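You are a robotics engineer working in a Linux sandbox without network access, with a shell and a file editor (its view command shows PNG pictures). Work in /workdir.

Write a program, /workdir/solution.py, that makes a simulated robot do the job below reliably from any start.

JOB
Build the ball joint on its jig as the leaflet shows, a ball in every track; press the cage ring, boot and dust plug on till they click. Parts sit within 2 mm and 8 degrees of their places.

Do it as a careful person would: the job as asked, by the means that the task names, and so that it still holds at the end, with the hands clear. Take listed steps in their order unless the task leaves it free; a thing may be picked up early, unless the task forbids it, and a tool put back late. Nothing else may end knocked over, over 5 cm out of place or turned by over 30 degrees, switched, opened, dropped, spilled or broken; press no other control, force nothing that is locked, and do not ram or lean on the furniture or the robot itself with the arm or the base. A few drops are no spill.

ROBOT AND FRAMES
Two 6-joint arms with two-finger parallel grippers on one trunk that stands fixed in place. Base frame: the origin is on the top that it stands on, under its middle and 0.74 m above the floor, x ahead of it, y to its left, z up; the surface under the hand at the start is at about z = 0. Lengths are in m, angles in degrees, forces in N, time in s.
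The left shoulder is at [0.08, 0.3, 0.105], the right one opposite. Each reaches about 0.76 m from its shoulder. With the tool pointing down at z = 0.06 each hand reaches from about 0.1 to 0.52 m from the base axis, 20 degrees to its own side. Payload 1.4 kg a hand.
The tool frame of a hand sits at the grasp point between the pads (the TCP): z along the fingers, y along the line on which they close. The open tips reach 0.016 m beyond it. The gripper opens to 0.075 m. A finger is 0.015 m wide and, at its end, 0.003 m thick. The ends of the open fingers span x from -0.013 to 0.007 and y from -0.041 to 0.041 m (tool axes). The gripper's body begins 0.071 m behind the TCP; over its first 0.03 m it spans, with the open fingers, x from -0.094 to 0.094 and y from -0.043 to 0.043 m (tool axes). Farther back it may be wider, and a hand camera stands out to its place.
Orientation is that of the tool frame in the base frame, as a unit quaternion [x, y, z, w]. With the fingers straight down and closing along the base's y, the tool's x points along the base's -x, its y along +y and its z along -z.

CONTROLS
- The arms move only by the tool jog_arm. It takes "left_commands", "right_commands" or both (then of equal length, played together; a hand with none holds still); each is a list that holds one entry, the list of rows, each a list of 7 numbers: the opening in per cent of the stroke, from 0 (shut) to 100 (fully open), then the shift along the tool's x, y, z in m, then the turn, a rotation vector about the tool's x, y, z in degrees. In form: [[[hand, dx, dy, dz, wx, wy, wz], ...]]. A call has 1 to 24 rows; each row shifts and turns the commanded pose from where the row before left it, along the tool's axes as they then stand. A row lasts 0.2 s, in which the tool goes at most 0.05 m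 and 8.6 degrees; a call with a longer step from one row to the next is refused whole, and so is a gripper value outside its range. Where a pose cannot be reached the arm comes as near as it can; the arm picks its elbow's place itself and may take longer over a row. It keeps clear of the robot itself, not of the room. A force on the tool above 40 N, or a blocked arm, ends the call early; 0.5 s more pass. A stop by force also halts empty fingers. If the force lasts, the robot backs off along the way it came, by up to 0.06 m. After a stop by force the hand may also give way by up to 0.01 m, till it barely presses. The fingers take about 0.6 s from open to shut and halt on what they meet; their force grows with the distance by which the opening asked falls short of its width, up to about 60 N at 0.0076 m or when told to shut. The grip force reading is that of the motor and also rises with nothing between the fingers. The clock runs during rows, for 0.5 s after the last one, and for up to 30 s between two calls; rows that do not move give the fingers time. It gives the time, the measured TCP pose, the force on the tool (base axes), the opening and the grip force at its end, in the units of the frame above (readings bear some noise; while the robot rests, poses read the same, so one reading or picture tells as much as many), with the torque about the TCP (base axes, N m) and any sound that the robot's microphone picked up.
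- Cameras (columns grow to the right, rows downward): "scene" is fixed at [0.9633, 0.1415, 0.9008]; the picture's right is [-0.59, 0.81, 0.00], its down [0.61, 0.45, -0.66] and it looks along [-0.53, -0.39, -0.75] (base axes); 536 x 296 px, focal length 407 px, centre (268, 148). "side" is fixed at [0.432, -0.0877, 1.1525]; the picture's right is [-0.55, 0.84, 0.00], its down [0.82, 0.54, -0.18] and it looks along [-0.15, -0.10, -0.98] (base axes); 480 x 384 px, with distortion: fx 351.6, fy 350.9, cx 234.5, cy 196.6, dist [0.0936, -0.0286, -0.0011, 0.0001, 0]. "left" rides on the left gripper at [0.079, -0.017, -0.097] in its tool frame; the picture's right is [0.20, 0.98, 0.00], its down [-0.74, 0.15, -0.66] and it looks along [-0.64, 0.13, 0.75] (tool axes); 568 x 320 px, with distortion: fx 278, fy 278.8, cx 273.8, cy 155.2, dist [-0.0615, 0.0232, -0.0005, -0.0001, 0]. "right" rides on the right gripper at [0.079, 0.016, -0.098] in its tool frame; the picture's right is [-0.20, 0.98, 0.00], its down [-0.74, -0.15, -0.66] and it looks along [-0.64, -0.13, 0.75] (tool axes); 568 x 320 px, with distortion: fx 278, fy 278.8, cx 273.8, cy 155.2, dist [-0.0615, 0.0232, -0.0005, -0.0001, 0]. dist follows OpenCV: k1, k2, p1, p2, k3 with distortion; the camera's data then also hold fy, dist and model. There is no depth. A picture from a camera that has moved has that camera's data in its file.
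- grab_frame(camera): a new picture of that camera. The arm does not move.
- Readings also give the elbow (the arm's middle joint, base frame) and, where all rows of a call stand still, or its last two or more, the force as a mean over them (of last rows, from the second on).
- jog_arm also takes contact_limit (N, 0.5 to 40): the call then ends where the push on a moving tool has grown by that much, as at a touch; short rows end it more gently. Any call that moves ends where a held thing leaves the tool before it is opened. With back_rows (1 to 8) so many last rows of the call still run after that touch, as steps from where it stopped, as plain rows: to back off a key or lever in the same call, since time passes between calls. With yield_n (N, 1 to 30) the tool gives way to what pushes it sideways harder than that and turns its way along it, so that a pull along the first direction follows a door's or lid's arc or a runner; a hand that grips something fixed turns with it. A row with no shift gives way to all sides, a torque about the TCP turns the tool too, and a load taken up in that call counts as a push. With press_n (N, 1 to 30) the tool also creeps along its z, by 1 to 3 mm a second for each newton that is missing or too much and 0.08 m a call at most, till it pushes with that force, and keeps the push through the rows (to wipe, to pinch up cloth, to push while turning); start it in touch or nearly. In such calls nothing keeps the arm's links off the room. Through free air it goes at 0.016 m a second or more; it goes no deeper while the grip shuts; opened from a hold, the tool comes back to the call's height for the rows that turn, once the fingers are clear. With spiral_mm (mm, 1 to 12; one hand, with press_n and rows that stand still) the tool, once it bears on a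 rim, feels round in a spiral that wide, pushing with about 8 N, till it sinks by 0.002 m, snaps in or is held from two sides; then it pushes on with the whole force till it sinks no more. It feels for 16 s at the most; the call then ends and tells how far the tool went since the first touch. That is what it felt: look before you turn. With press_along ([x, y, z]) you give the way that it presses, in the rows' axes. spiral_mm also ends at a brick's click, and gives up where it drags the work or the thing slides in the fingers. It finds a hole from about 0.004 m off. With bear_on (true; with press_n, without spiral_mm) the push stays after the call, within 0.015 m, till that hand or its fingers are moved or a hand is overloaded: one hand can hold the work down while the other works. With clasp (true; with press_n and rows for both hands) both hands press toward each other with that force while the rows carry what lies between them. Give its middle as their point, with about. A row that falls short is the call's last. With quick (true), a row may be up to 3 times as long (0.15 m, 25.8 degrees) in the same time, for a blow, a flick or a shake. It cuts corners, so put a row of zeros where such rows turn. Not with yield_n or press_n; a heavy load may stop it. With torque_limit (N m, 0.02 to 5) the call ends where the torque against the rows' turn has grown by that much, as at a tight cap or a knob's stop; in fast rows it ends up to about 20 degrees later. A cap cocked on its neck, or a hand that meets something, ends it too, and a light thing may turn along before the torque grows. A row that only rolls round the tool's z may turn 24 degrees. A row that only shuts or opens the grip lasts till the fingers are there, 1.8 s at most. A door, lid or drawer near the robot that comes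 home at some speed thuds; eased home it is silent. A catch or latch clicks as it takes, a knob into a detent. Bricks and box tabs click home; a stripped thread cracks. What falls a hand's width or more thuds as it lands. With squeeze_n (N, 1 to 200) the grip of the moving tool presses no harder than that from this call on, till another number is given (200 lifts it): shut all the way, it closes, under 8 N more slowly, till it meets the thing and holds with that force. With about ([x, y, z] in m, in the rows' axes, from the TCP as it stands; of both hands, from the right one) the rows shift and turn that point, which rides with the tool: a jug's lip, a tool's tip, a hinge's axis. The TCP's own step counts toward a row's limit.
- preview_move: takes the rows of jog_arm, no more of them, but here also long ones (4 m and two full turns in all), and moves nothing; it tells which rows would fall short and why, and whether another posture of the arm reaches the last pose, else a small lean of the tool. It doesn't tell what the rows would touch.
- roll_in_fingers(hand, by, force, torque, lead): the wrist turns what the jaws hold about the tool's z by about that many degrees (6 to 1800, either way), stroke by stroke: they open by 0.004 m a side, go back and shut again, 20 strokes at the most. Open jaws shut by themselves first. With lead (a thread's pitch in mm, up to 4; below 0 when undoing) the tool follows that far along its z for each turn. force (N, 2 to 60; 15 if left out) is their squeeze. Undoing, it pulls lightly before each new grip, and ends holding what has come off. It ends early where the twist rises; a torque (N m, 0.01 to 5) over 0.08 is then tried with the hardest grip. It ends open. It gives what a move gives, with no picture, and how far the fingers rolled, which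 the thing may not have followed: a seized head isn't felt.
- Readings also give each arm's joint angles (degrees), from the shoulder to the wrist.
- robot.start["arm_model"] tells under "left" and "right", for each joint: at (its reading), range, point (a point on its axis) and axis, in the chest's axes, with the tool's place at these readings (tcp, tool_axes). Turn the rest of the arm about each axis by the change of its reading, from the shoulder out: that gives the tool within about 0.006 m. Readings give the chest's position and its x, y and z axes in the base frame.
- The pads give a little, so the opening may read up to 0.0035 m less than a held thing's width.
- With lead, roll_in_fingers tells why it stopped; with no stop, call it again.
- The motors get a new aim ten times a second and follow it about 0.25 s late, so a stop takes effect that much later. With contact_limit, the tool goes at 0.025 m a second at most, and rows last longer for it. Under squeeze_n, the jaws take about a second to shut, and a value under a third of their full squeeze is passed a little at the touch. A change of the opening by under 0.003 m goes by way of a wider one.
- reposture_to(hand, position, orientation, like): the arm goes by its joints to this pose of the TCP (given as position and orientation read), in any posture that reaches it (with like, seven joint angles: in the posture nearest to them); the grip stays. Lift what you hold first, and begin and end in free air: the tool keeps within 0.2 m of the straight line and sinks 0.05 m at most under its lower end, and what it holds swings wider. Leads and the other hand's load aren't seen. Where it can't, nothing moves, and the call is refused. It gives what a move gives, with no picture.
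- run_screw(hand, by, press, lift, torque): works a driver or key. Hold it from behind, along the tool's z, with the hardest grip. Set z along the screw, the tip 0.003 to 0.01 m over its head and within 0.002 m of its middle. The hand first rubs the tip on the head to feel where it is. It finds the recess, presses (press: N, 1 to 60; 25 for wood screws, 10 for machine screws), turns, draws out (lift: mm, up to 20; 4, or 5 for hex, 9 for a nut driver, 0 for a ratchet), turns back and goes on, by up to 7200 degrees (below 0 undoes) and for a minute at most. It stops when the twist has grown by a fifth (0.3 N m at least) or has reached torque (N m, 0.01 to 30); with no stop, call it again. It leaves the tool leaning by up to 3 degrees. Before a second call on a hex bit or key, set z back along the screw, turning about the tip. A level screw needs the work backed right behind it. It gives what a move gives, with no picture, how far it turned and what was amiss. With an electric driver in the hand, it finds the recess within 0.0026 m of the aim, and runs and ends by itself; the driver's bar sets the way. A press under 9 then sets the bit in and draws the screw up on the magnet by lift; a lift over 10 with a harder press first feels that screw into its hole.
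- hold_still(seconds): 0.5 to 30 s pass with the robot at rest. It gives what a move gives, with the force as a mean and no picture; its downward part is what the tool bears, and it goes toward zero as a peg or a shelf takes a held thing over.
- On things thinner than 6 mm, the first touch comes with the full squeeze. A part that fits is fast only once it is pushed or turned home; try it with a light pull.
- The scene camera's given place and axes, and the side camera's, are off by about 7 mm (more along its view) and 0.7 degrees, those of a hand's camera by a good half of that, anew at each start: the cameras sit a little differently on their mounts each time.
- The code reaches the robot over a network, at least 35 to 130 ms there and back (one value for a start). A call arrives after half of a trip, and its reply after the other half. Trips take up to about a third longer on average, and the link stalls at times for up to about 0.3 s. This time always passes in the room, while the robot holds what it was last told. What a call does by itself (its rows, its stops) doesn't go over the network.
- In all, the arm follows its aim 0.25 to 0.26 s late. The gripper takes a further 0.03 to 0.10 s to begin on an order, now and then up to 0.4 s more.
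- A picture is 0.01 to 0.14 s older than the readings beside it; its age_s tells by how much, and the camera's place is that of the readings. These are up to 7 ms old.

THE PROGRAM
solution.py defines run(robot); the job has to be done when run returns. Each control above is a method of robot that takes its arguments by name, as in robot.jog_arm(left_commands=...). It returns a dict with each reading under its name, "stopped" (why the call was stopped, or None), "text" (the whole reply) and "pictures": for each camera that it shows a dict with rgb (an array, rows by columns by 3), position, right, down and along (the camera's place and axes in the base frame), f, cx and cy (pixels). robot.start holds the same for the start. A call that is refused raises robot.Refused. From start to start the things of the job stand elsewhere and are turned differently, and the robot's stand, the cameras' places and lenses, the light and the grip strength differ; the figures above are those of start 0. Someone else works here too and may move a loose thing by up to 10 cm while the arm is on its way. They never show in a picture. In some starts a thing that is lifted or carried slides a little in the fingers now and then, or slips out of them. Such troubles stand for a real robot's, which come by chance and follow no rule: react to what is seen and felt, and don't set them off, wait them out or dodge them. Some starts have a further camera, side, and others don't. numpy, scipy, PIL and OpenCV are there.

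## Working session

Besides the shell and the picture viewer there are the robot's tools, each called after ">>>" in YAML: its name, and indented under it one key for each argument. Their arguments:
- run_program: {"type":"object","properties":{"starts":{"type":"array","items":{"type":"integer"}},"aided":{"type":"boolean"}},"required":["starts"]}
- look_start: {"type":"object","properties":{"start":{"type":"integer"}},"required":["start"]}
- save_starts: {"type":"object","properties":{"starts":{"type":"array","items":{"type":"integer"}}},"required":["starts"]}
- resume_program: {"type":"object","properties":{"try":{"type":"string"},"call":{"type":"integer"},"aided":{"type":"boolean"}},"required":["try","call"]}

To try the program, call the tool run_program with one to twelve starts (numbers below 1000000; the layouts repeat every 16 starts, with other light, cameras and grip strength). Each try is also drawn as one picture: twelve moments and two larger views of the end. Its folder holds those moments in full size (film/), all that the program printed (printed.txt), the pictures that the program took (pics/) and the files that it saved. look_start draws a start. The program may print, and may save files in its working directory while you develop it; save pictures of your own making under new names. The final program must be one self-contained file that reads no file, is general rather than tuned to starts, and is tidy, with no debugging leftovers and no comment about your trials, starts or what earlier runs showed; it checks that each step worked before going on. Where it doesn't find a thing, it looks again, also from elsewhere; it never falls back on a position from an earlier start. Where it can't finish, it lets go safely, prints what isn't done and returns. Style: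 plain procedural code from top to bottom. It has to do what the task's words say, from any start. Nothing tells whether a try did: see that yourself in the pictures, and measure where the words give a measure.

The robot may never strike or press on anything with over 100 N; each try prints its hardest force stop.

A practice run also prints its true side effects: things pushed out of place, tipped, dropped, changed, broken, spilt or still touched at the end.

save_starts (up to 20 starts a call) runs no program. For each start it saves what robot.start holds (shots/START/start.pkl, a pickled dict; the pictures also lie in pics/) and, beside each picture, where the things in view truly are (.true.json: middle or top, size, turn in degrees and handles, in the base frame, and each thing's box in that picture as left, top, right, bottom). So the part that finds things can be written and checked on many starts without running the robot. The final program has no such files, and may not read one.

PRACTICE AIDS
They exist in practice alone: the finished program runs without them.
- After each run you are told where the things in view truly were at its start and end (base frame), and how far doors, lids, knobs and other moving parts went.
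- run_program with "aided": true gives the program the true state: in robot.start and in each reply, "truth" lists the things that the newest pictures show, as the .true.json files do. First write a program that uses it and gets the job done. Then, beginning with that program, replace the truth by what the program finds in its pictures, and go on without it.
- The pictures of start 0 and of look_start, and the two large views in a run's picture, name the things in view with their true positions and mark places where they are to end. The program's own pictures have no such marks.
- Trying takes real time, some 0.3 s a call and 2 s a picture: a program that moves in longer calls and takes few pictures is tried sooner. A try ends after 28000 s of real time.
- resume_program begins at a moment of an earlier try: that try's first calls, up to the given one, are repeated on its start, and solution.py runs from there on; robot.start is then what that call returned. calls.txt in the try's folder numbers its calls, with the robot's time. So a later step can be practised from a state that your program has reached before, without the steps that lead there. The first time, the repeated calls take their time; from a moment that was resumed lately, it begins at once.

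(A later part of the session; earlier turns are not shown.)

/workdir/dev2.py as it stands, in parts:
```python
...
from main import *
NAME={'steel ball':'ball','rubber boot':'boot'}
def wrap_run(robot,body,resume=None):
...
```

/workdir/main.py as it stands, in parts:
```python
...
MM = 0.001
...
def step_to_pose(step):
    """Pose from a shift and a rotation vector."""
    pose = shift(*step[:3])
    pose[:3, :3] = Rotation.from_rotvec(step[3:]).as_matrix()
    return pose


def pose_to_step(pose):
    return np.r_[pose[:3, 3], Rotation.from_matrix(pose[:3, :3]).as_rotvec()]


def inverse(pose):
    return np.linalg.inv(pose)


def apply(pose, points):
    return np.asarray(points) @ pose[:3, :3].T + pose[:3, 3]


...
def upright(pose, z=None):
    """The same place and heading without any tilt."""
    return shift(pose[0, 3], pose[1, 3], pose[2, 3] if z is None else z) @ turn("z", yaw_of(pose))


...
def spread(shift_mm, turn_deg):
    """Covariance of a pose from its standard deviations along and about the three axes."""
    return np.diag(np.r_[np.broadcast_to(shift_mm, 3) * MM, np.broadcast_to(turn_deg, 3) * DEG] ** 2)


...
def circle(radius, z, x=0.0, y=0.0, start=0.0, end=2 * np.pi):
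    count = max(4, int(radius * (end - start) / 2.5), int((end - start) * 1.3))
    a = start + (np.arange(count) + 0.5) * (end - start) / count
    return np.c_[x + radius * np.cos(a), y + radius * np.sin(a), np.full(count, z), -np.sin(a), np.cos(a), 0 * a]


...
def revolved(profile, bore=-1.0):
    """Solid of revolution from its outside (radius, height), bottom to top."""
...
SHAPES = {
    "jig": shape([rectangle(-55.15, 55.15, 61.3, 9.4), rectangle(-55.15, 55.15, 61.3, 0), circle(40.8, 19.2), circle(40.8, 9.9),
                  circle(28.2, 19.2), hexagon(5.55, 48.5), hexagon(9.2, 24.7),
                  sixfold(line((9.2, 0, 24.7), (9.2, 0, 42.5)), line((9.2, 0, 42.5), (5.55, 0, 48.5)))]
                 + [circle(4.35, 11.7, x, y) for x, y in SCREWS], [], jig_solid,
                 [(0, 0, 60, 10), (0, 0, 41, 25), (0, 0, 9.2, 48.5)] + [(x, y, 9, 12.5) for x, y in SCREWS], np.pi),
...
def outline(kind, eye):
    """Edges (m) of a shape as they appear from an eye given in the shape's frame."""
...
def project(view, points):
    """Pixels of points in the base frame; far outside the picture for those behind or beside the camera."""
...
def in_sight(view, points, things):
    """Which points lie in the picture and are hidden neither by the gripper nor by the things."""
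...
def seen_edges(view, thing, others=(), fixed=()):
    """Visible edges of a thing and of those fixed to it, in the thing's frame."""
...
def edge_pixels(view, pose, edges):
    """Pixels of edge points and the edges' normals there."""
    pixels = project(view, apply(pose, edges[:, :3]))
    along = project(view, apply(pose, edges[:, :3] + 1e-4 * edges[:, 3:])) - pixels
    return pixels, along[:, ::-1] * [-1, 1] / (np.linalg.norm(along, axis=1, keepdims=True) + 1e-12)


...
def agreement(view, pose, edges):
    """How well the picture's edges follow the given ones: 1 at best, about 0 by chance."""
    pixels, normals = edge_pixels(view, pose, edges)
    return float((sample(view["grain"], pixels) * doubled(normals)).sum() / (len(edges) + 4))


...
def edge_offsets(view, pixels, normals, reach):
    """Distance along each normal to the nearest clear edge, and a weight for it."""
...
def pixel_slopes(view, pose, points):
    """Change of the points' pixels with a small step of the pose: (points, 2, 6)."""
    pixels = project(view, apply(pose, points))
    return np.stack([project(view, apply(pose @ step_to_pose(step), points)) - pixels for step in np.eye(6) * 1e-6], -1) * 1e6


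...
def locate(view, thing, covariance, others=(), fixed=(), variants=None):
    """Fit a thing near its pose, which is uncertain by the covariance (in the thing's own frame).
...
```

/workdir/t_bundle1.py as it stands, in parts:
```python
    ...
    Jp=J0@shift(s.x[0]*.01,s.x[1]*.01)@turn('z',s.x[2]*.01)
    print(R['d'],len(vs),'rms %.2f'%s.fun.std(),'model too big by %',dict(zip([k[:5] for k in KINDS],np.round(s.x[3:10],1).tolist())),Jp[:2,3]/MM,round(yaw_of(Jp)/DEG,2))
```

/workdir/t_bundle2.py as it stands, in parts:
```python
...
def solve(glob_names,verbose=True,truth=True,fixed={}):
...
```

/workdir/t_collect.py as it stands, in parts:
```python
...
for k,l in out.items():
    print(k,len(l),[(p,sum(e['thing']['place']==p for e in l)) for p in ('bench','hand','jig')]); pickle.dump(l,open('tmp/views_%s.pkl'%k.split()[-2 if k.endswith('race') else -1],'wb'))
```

View /workdir/tmp/m1.png

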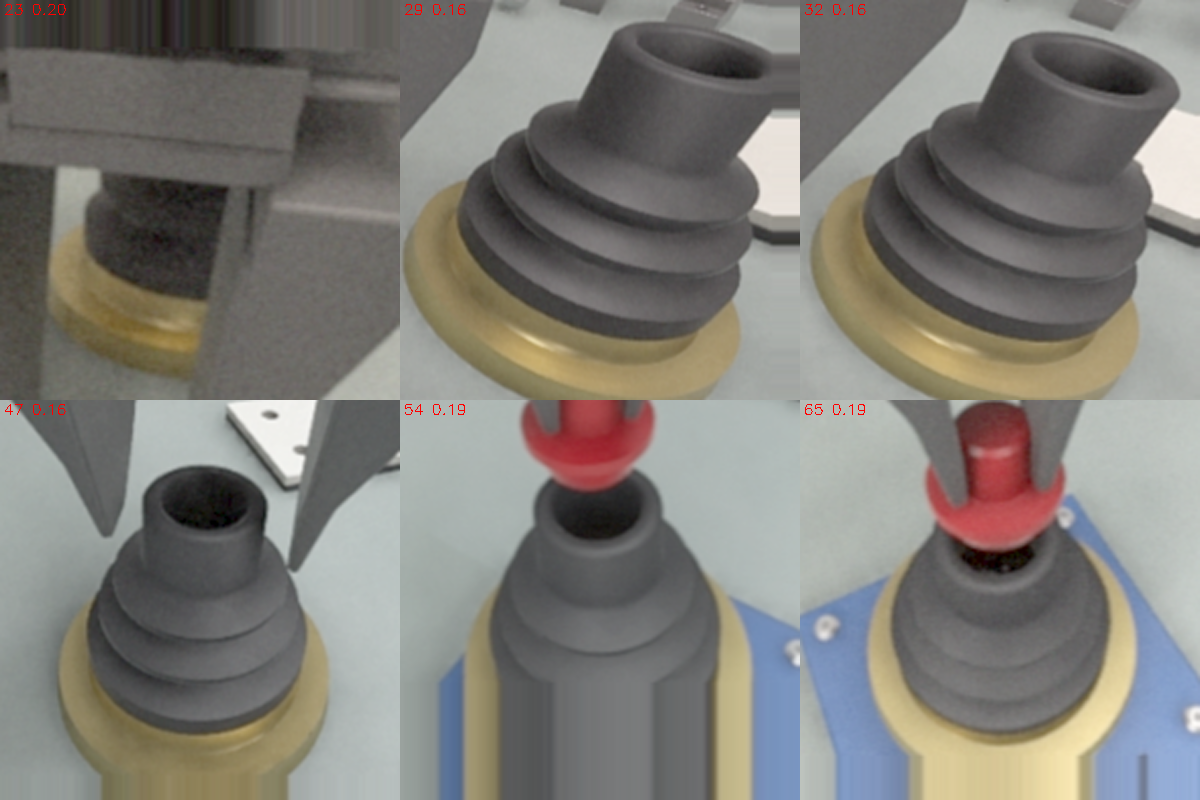

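```bash
cd /workdir; python3 - <<'E'
import pickle
L=pickle.load(open('runs/018_start0/log.pkl','rb'))
print({t['name']:t['size'] for t in L['start']['truth']})
E
cat > t_shape.py <<'E'
"""bundle fit of edge groups (dr,dz) of a shape"""
import pickle,sys,numpy as np,main as M,dev,cv2
from main import *
def load(name,n=70,seed=0,places=('bench','hand','jig')):
    L=pickle.load(open('tmp/views_%s.pkl'%name,'rb')); rng=np.random.default_rng(seed); out=[]
    for p,k in zip(('bench','hand','jig'),(n,n//2,n//3)):
        if p not in places: continue
        l=[e for e in L if e['thing']['place']==p and e['dist']<.22]; rng.shuffle(l); out+=l[:k]
    for e in out: e['view']=dev.fat(e['view'],M); e['pose']=e['thing']['pose']
    return out
def truth_z(e):
    t=e['thing']; T=[u for u in e['view']['truth'] if dev2name.get(u['name'],u['name'])==t['kind']]
    return T[0]['centre'][2]-T[0]['size'][2]/2 if T else None
dev2name={'rubber boot':'boot'}
def bundle(kind,E,build,P,iters=8,reach=(4,4,3,3,2,2,1.5,1.5),fixed=(),seat=None):
    """build(P) -> sets SHAPES[kind], returns nothing; derivative by finite difference at equal point counts"""
    P=dict(P); names=[k for k in P if k not in fixed]; P0=dict(P)
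    for e in E:
        z=truth_z(e); t=e['thing']; z={'bench':0.0,'jig':seat}.get(t['place'],z)
        if z is None: z=t['pose'][2,3]
        e['prior']=t['pose'].copy(); e['prior'][2,3]=z
        if t['place']=='bench': e['prior']=upright(e['prior'])
        e['cov']=spread((3,3,1.2),(.5,.5,3) if t['place']!='hand' else (1,1,3)); e['others']=[u for u in e['view']['things'] if u['kind']!=kind and (u['kind']!='ball' or u.get('merit',1)>.2)]
    build(P); keep=[]
    for e in E:
        f=locate(e['view'],dict(e['thing'],pose=e['prior']),e['cov'],e['others'])
        if f is not None and f['score']>.45 and f['points']>50: e['pose']=f['pose']; keep.append(e)
    E[:]=keep
    for it in range(iters):
        H=np.diag([1/3.**2]*len(names)); g=np.array([(P0[k]-P[k])/9 for k in names]); back=[]; rms=[]
        for e in E:
            v=e['view']; eye=apply(inverse(e['pose']),v['camera'][:3,3]); build(P); ed=outline(kind,eye)
            m=in_sight(v,apply(e['pose'],ed[:,:3]),[dict(e['thing'],pose=e['pose'])]+e['others'])
            if m.sum()<12: back.append(None); continue
            px,nm=edge_pixels(v,e['pose'],ed[m]); off,w=edge_offsets(v,px,nm,reach[it]); w=w/.4**2/(1+(off/(reach[it]/3.5))**2)*min(1,80/m.sum())
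            A=(pixel_slopes(v,e['pose'],ed[m,:3])*nm[:,:,None]).sum(1); B=[]
            for k in names:
                build({**P,k:P[k]+1e-4}); e2=outline(kind,eye); B.append(((project(v,apply(e['pose'],e2[m,:3]))-px)*nm).sum(1)/1e-4 if len(e2)==len(ed) else 0*off)
            B=np.array(B).T; S=np.linalg.inv(e['cov']); away=pose_to_step(inverse(e['prior'])@e['pose'])
            AA=np.linalg.inv(A.T@(w[:,None]*A)+S); AB=A.T@(w[:,None]*B); ga=A.T@(w*off)-S@away
            H+=B.T@(w[:,None]*B)-AB.T@AA@AB; g+=B.T@(w*off)-AB.T@AA@ga; back.append((AA,AB,ga)); rms.append(np.sqrt((w*off**2).sum()/max(w.sum(),1e-9)))
        d=np.linalg.solve(H,g)
        for k,x in zip(names,d): P[k]+=x
        for e,b in zip(E,back):
            if b: e['pose']=e['pose']@step_to_pose(b[0]@(b[2]-b[1]@d))
    build(P); sd=np.sqrt(np.diag(np.linalg.inv(H)))
    print(kind,len(E),'rms %.2f'%np.mean(rms),' '.join('%s=%.2f(%.2f)'%(k,P[k],s) for k,s in zip(names,sd)))
    for p in ('bench','hand','jig'):
        l=[e for e in E if e['thing']['place']==p]
        if l: print('  ',p,len(l),'dz %.2f +- %.2f'%(np.mean([(e['pose']-e['prior'])[2,3] for e in l])/MM,np.std([(e['pose']-e['prior'])[2,3] for e in l])/MM),'score %.2f'%np.mean([agreement(e['view'],e['pose'],seen_edges(e['view'],dict(e['thing'],pose=e['pose']),e['others'])) for e in l]))
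    return P
def picture(kind,E,idx,size=380):
    ims=[]
    for i in idx:
        e=E[i]; v=e['view']; ed=seen_edges(v,dict(e['thing'],pose=e['pose']),e['others']); c=project(v,apply(e['pose'],[0,0,SHAPES[kind]['height']/2])); r=278*max(SHAPES[kind]['radius'],SHAPES[kind]['height']*.6)*1.3/e['dist']; k=size/2/r
        A=np.array([[-k,0,size/2+k*c[0]],[0,-k,size/2+k*c[1]]]); im=cv2.warpAffine((255*(v['rgb']/255.)**.6).astype('uint8'),A,(size,size),flags=cv2.INTER_CUBIC)
        for q in project(v,apply(e['pose'],ed[:,:3]))@A[:,:2].T+A[:,2]: cv2.circle(im,(int(q[0]*8),int(q[1]*8)),8,(255,0,0) if 'plug' not in kind else (0,255,0),-1,cv2.LINE_AA,3)
        ims.append(im)
    cv2.imwrite('tmp/m1.png',np.vstack([np.hstack(ims[i:i+3]) for i in range(0,len(ims),3)])[...,::-1])
def picks(E):
    out=[]
    for p,n in (('bench',3),('hand',2),('jig',1)):
        l=sorted([i for i,e in enumerate(E) if e['thing']['place']==p and (p!='bench' or e['dist']<.18)],key=lambda i:E[i]['elev']); out+=[l[int(k)] for k in np.linspace(0,len(l)-1,n)] if l else [0]*n
    return out
E
cat > t_shape_boot.py <<'E'
from t_shape import *
def build(P):
    p=type('o',(),P); S=SHAPES['boot']
    S['edges']=np.vstack([circle(p.r0,p.z0),circle(p.r1,p.z1),circle(p.r2,p.z2),circle(p.r3,p.z3),circle(p.r4,p.z4),circle(p.r5,p.z5),circle(p.r6,p.z6),circle(p.r7,p.z7)])
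    S['walls']=[(p.rw,50,p.rw,66)]
    S['solid']=revolved([(p.r0,0),(p.r1,p.z1),(31,p.z1+.1),(31,p.z2-.1),(p.r2,p.z2),(p.r3,p.z3),(24.5,29),(p.r4,p.z4),(20,39),(p.r5,p.z5),(15.4,49),(p.r6,p.z6)])
E=load('boot',60)
P=dict(r0=43.3,z0=0,r1=43.3,z1=7,r2=33,z2=17,r3=33,z3=23,r4=29,z4=34,r5=24,z5=44,r6=15.4,z6=68.5,r7=11.1,z7=68.5,rw=15.5)
P=bundle('boot',E,build,P,seat=.0393); P=bundle('boot',E,build,P,seat=.0393); picture('boot',E,picks(E))
E
time python3 t_shape_boot.py
```

```text
{'outer race': [0.08, 0.08, 0.026], 'ball cage': [0.056, 0.056, 0.018], 'inner race': [0.044, 0.046, 0.034], 'steel ball': [0.015, 0.015, 0.015], 'cage ring': [0.056, 0.055, 0.012], 'rubber boot': [0.088, 0.086, 0.069], 'dust plug': [0.03, 0.03, 0.029], 'ball holder': [0.072, 0.104, 0.01], 'stepped jaw': [0.049, 0.022, 0.023]}
boot 89 rms 0.24 r0=42.67(0.10) z0=-0.19(0.39) r1=41.43(0.09) z1=7.94(0.37) r2=32.31(0.07) z2=16.89(0.36) r3=32.30(0.07) z3=23.61(0.34) r4=28.32(0.06) z4=34.66(0.32) r5=23.85(0.06) z5=44.60(0.30) r6=15.53(0.04) z6=67.89(0.25) r7=11.23(0.03) z7=68.10(0.25) rw=15.79(0.04)
   bench 41 dz -0.11 +- 0.92 score 0.80
   hand 28 dz 0.10 +- 0.97 score 0.76
   jig 20 dz 0.11 +- 0.51 score 0.78
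boot 89 rms 0.23 r0=42.65(0.10) z0=-0.13(0.39) r1=41.41(0.09) z1=7.99(0.37) r2=32.30(0.07) z2=16.92(0.36) r3=32.29(0.07) z3=23.65(0.34) r4=28.31(0.06) z4=34.70(0.32) r5=23.84(0.06) z5=44.63(0.30) r6=15.53(0.04) z6=67.90(0.25) r7=11.23(0.03) z7=68.12(0.25) rw=15.79(0.04)
   bench 41 dz -0.09 +- 0.93 score 0.80
   hand 28 dz 0.03 +- 1.09 score 0.77
   jig 20 dz 0.13 +- 0.52 score 0.78
real	0m29.345s
user	0m27.631s
sys	0m0.332s
```

View /workdir/tmp/m1.png

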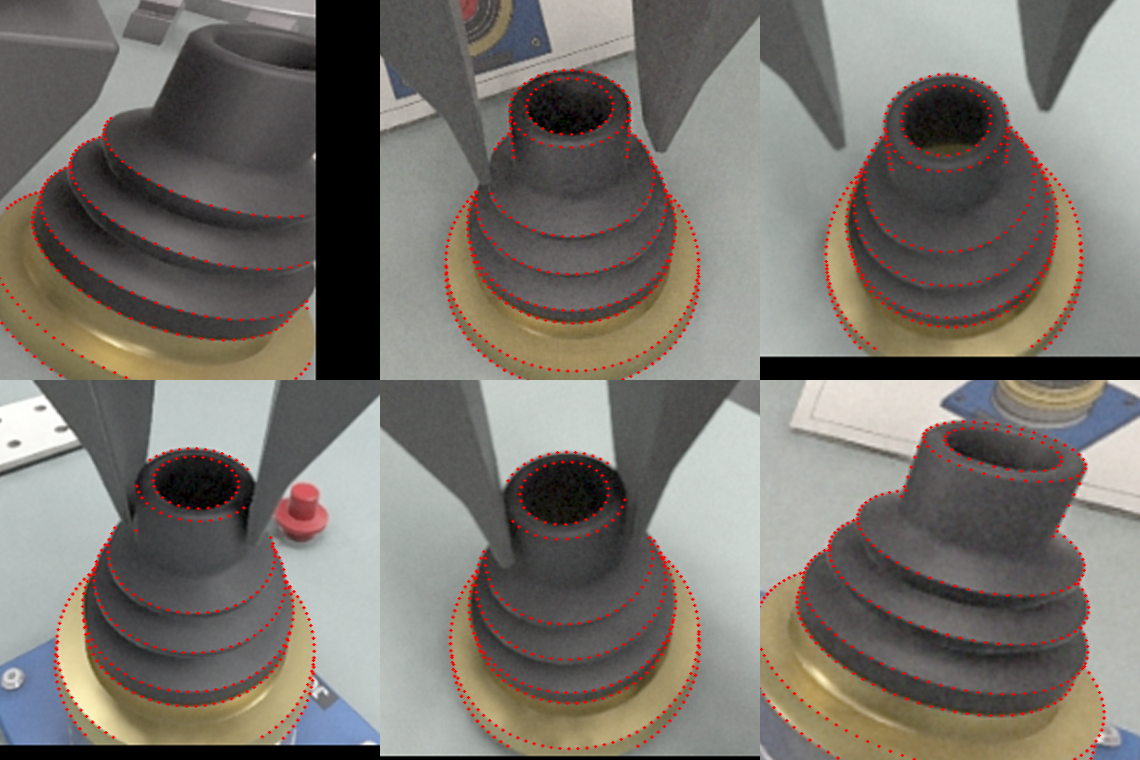

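```bash
cd /workdir && ls && wc -l src/*.py
```

```text
__pycache__
build.sh
dev.py
dev2.py
ed.py
ex_lib.py
ex_vis.py
fit_arm.py
fit_fing.py
fit_fing0.py
fit_jig.py
fit_jig2.py
fit_parts.py
kin0.py
lg.py
main.py
montage.py
pics
runs
shots
show.py
sm.py
solution.py
src
start0
t_ball0.py
t_ball1.py
t_ball2.py
t_ball3.py
t_ball4.py
t_bare.py
t_blue.py
t_bundle0.py
t_bundle0b.py
t_bundle1.py
t_bundle2.py
t_calib.py
t_chart.py
t_collect.py
t_data.py
t_gauge.py
t_gauge2.py
t_lay2.py
t_layout.py
t_parts.py
t_parts2.py
t_plan.py
t_probe.py
t_probe2.py
t_rec.py
t_shape.py
t_shape_boot.py
t_stiff.py
t_views.py
tmp
    94 src/p01_head.py
    82 src/p02_kin.py
   160 src/p03_shapes.py
   249 src/p04_vision.py
   128 src/p05_calib.py
   156 src/p06_motion.py
   170 src/p07_plan.py
   197 src/p08_jig.py
   316 src/p09_survey.py
   145 src/p10_grasp.py
   169 src/p11_take.py
   165 src/p12_place.py
    87 src/p13_job.py
  2118 total
```

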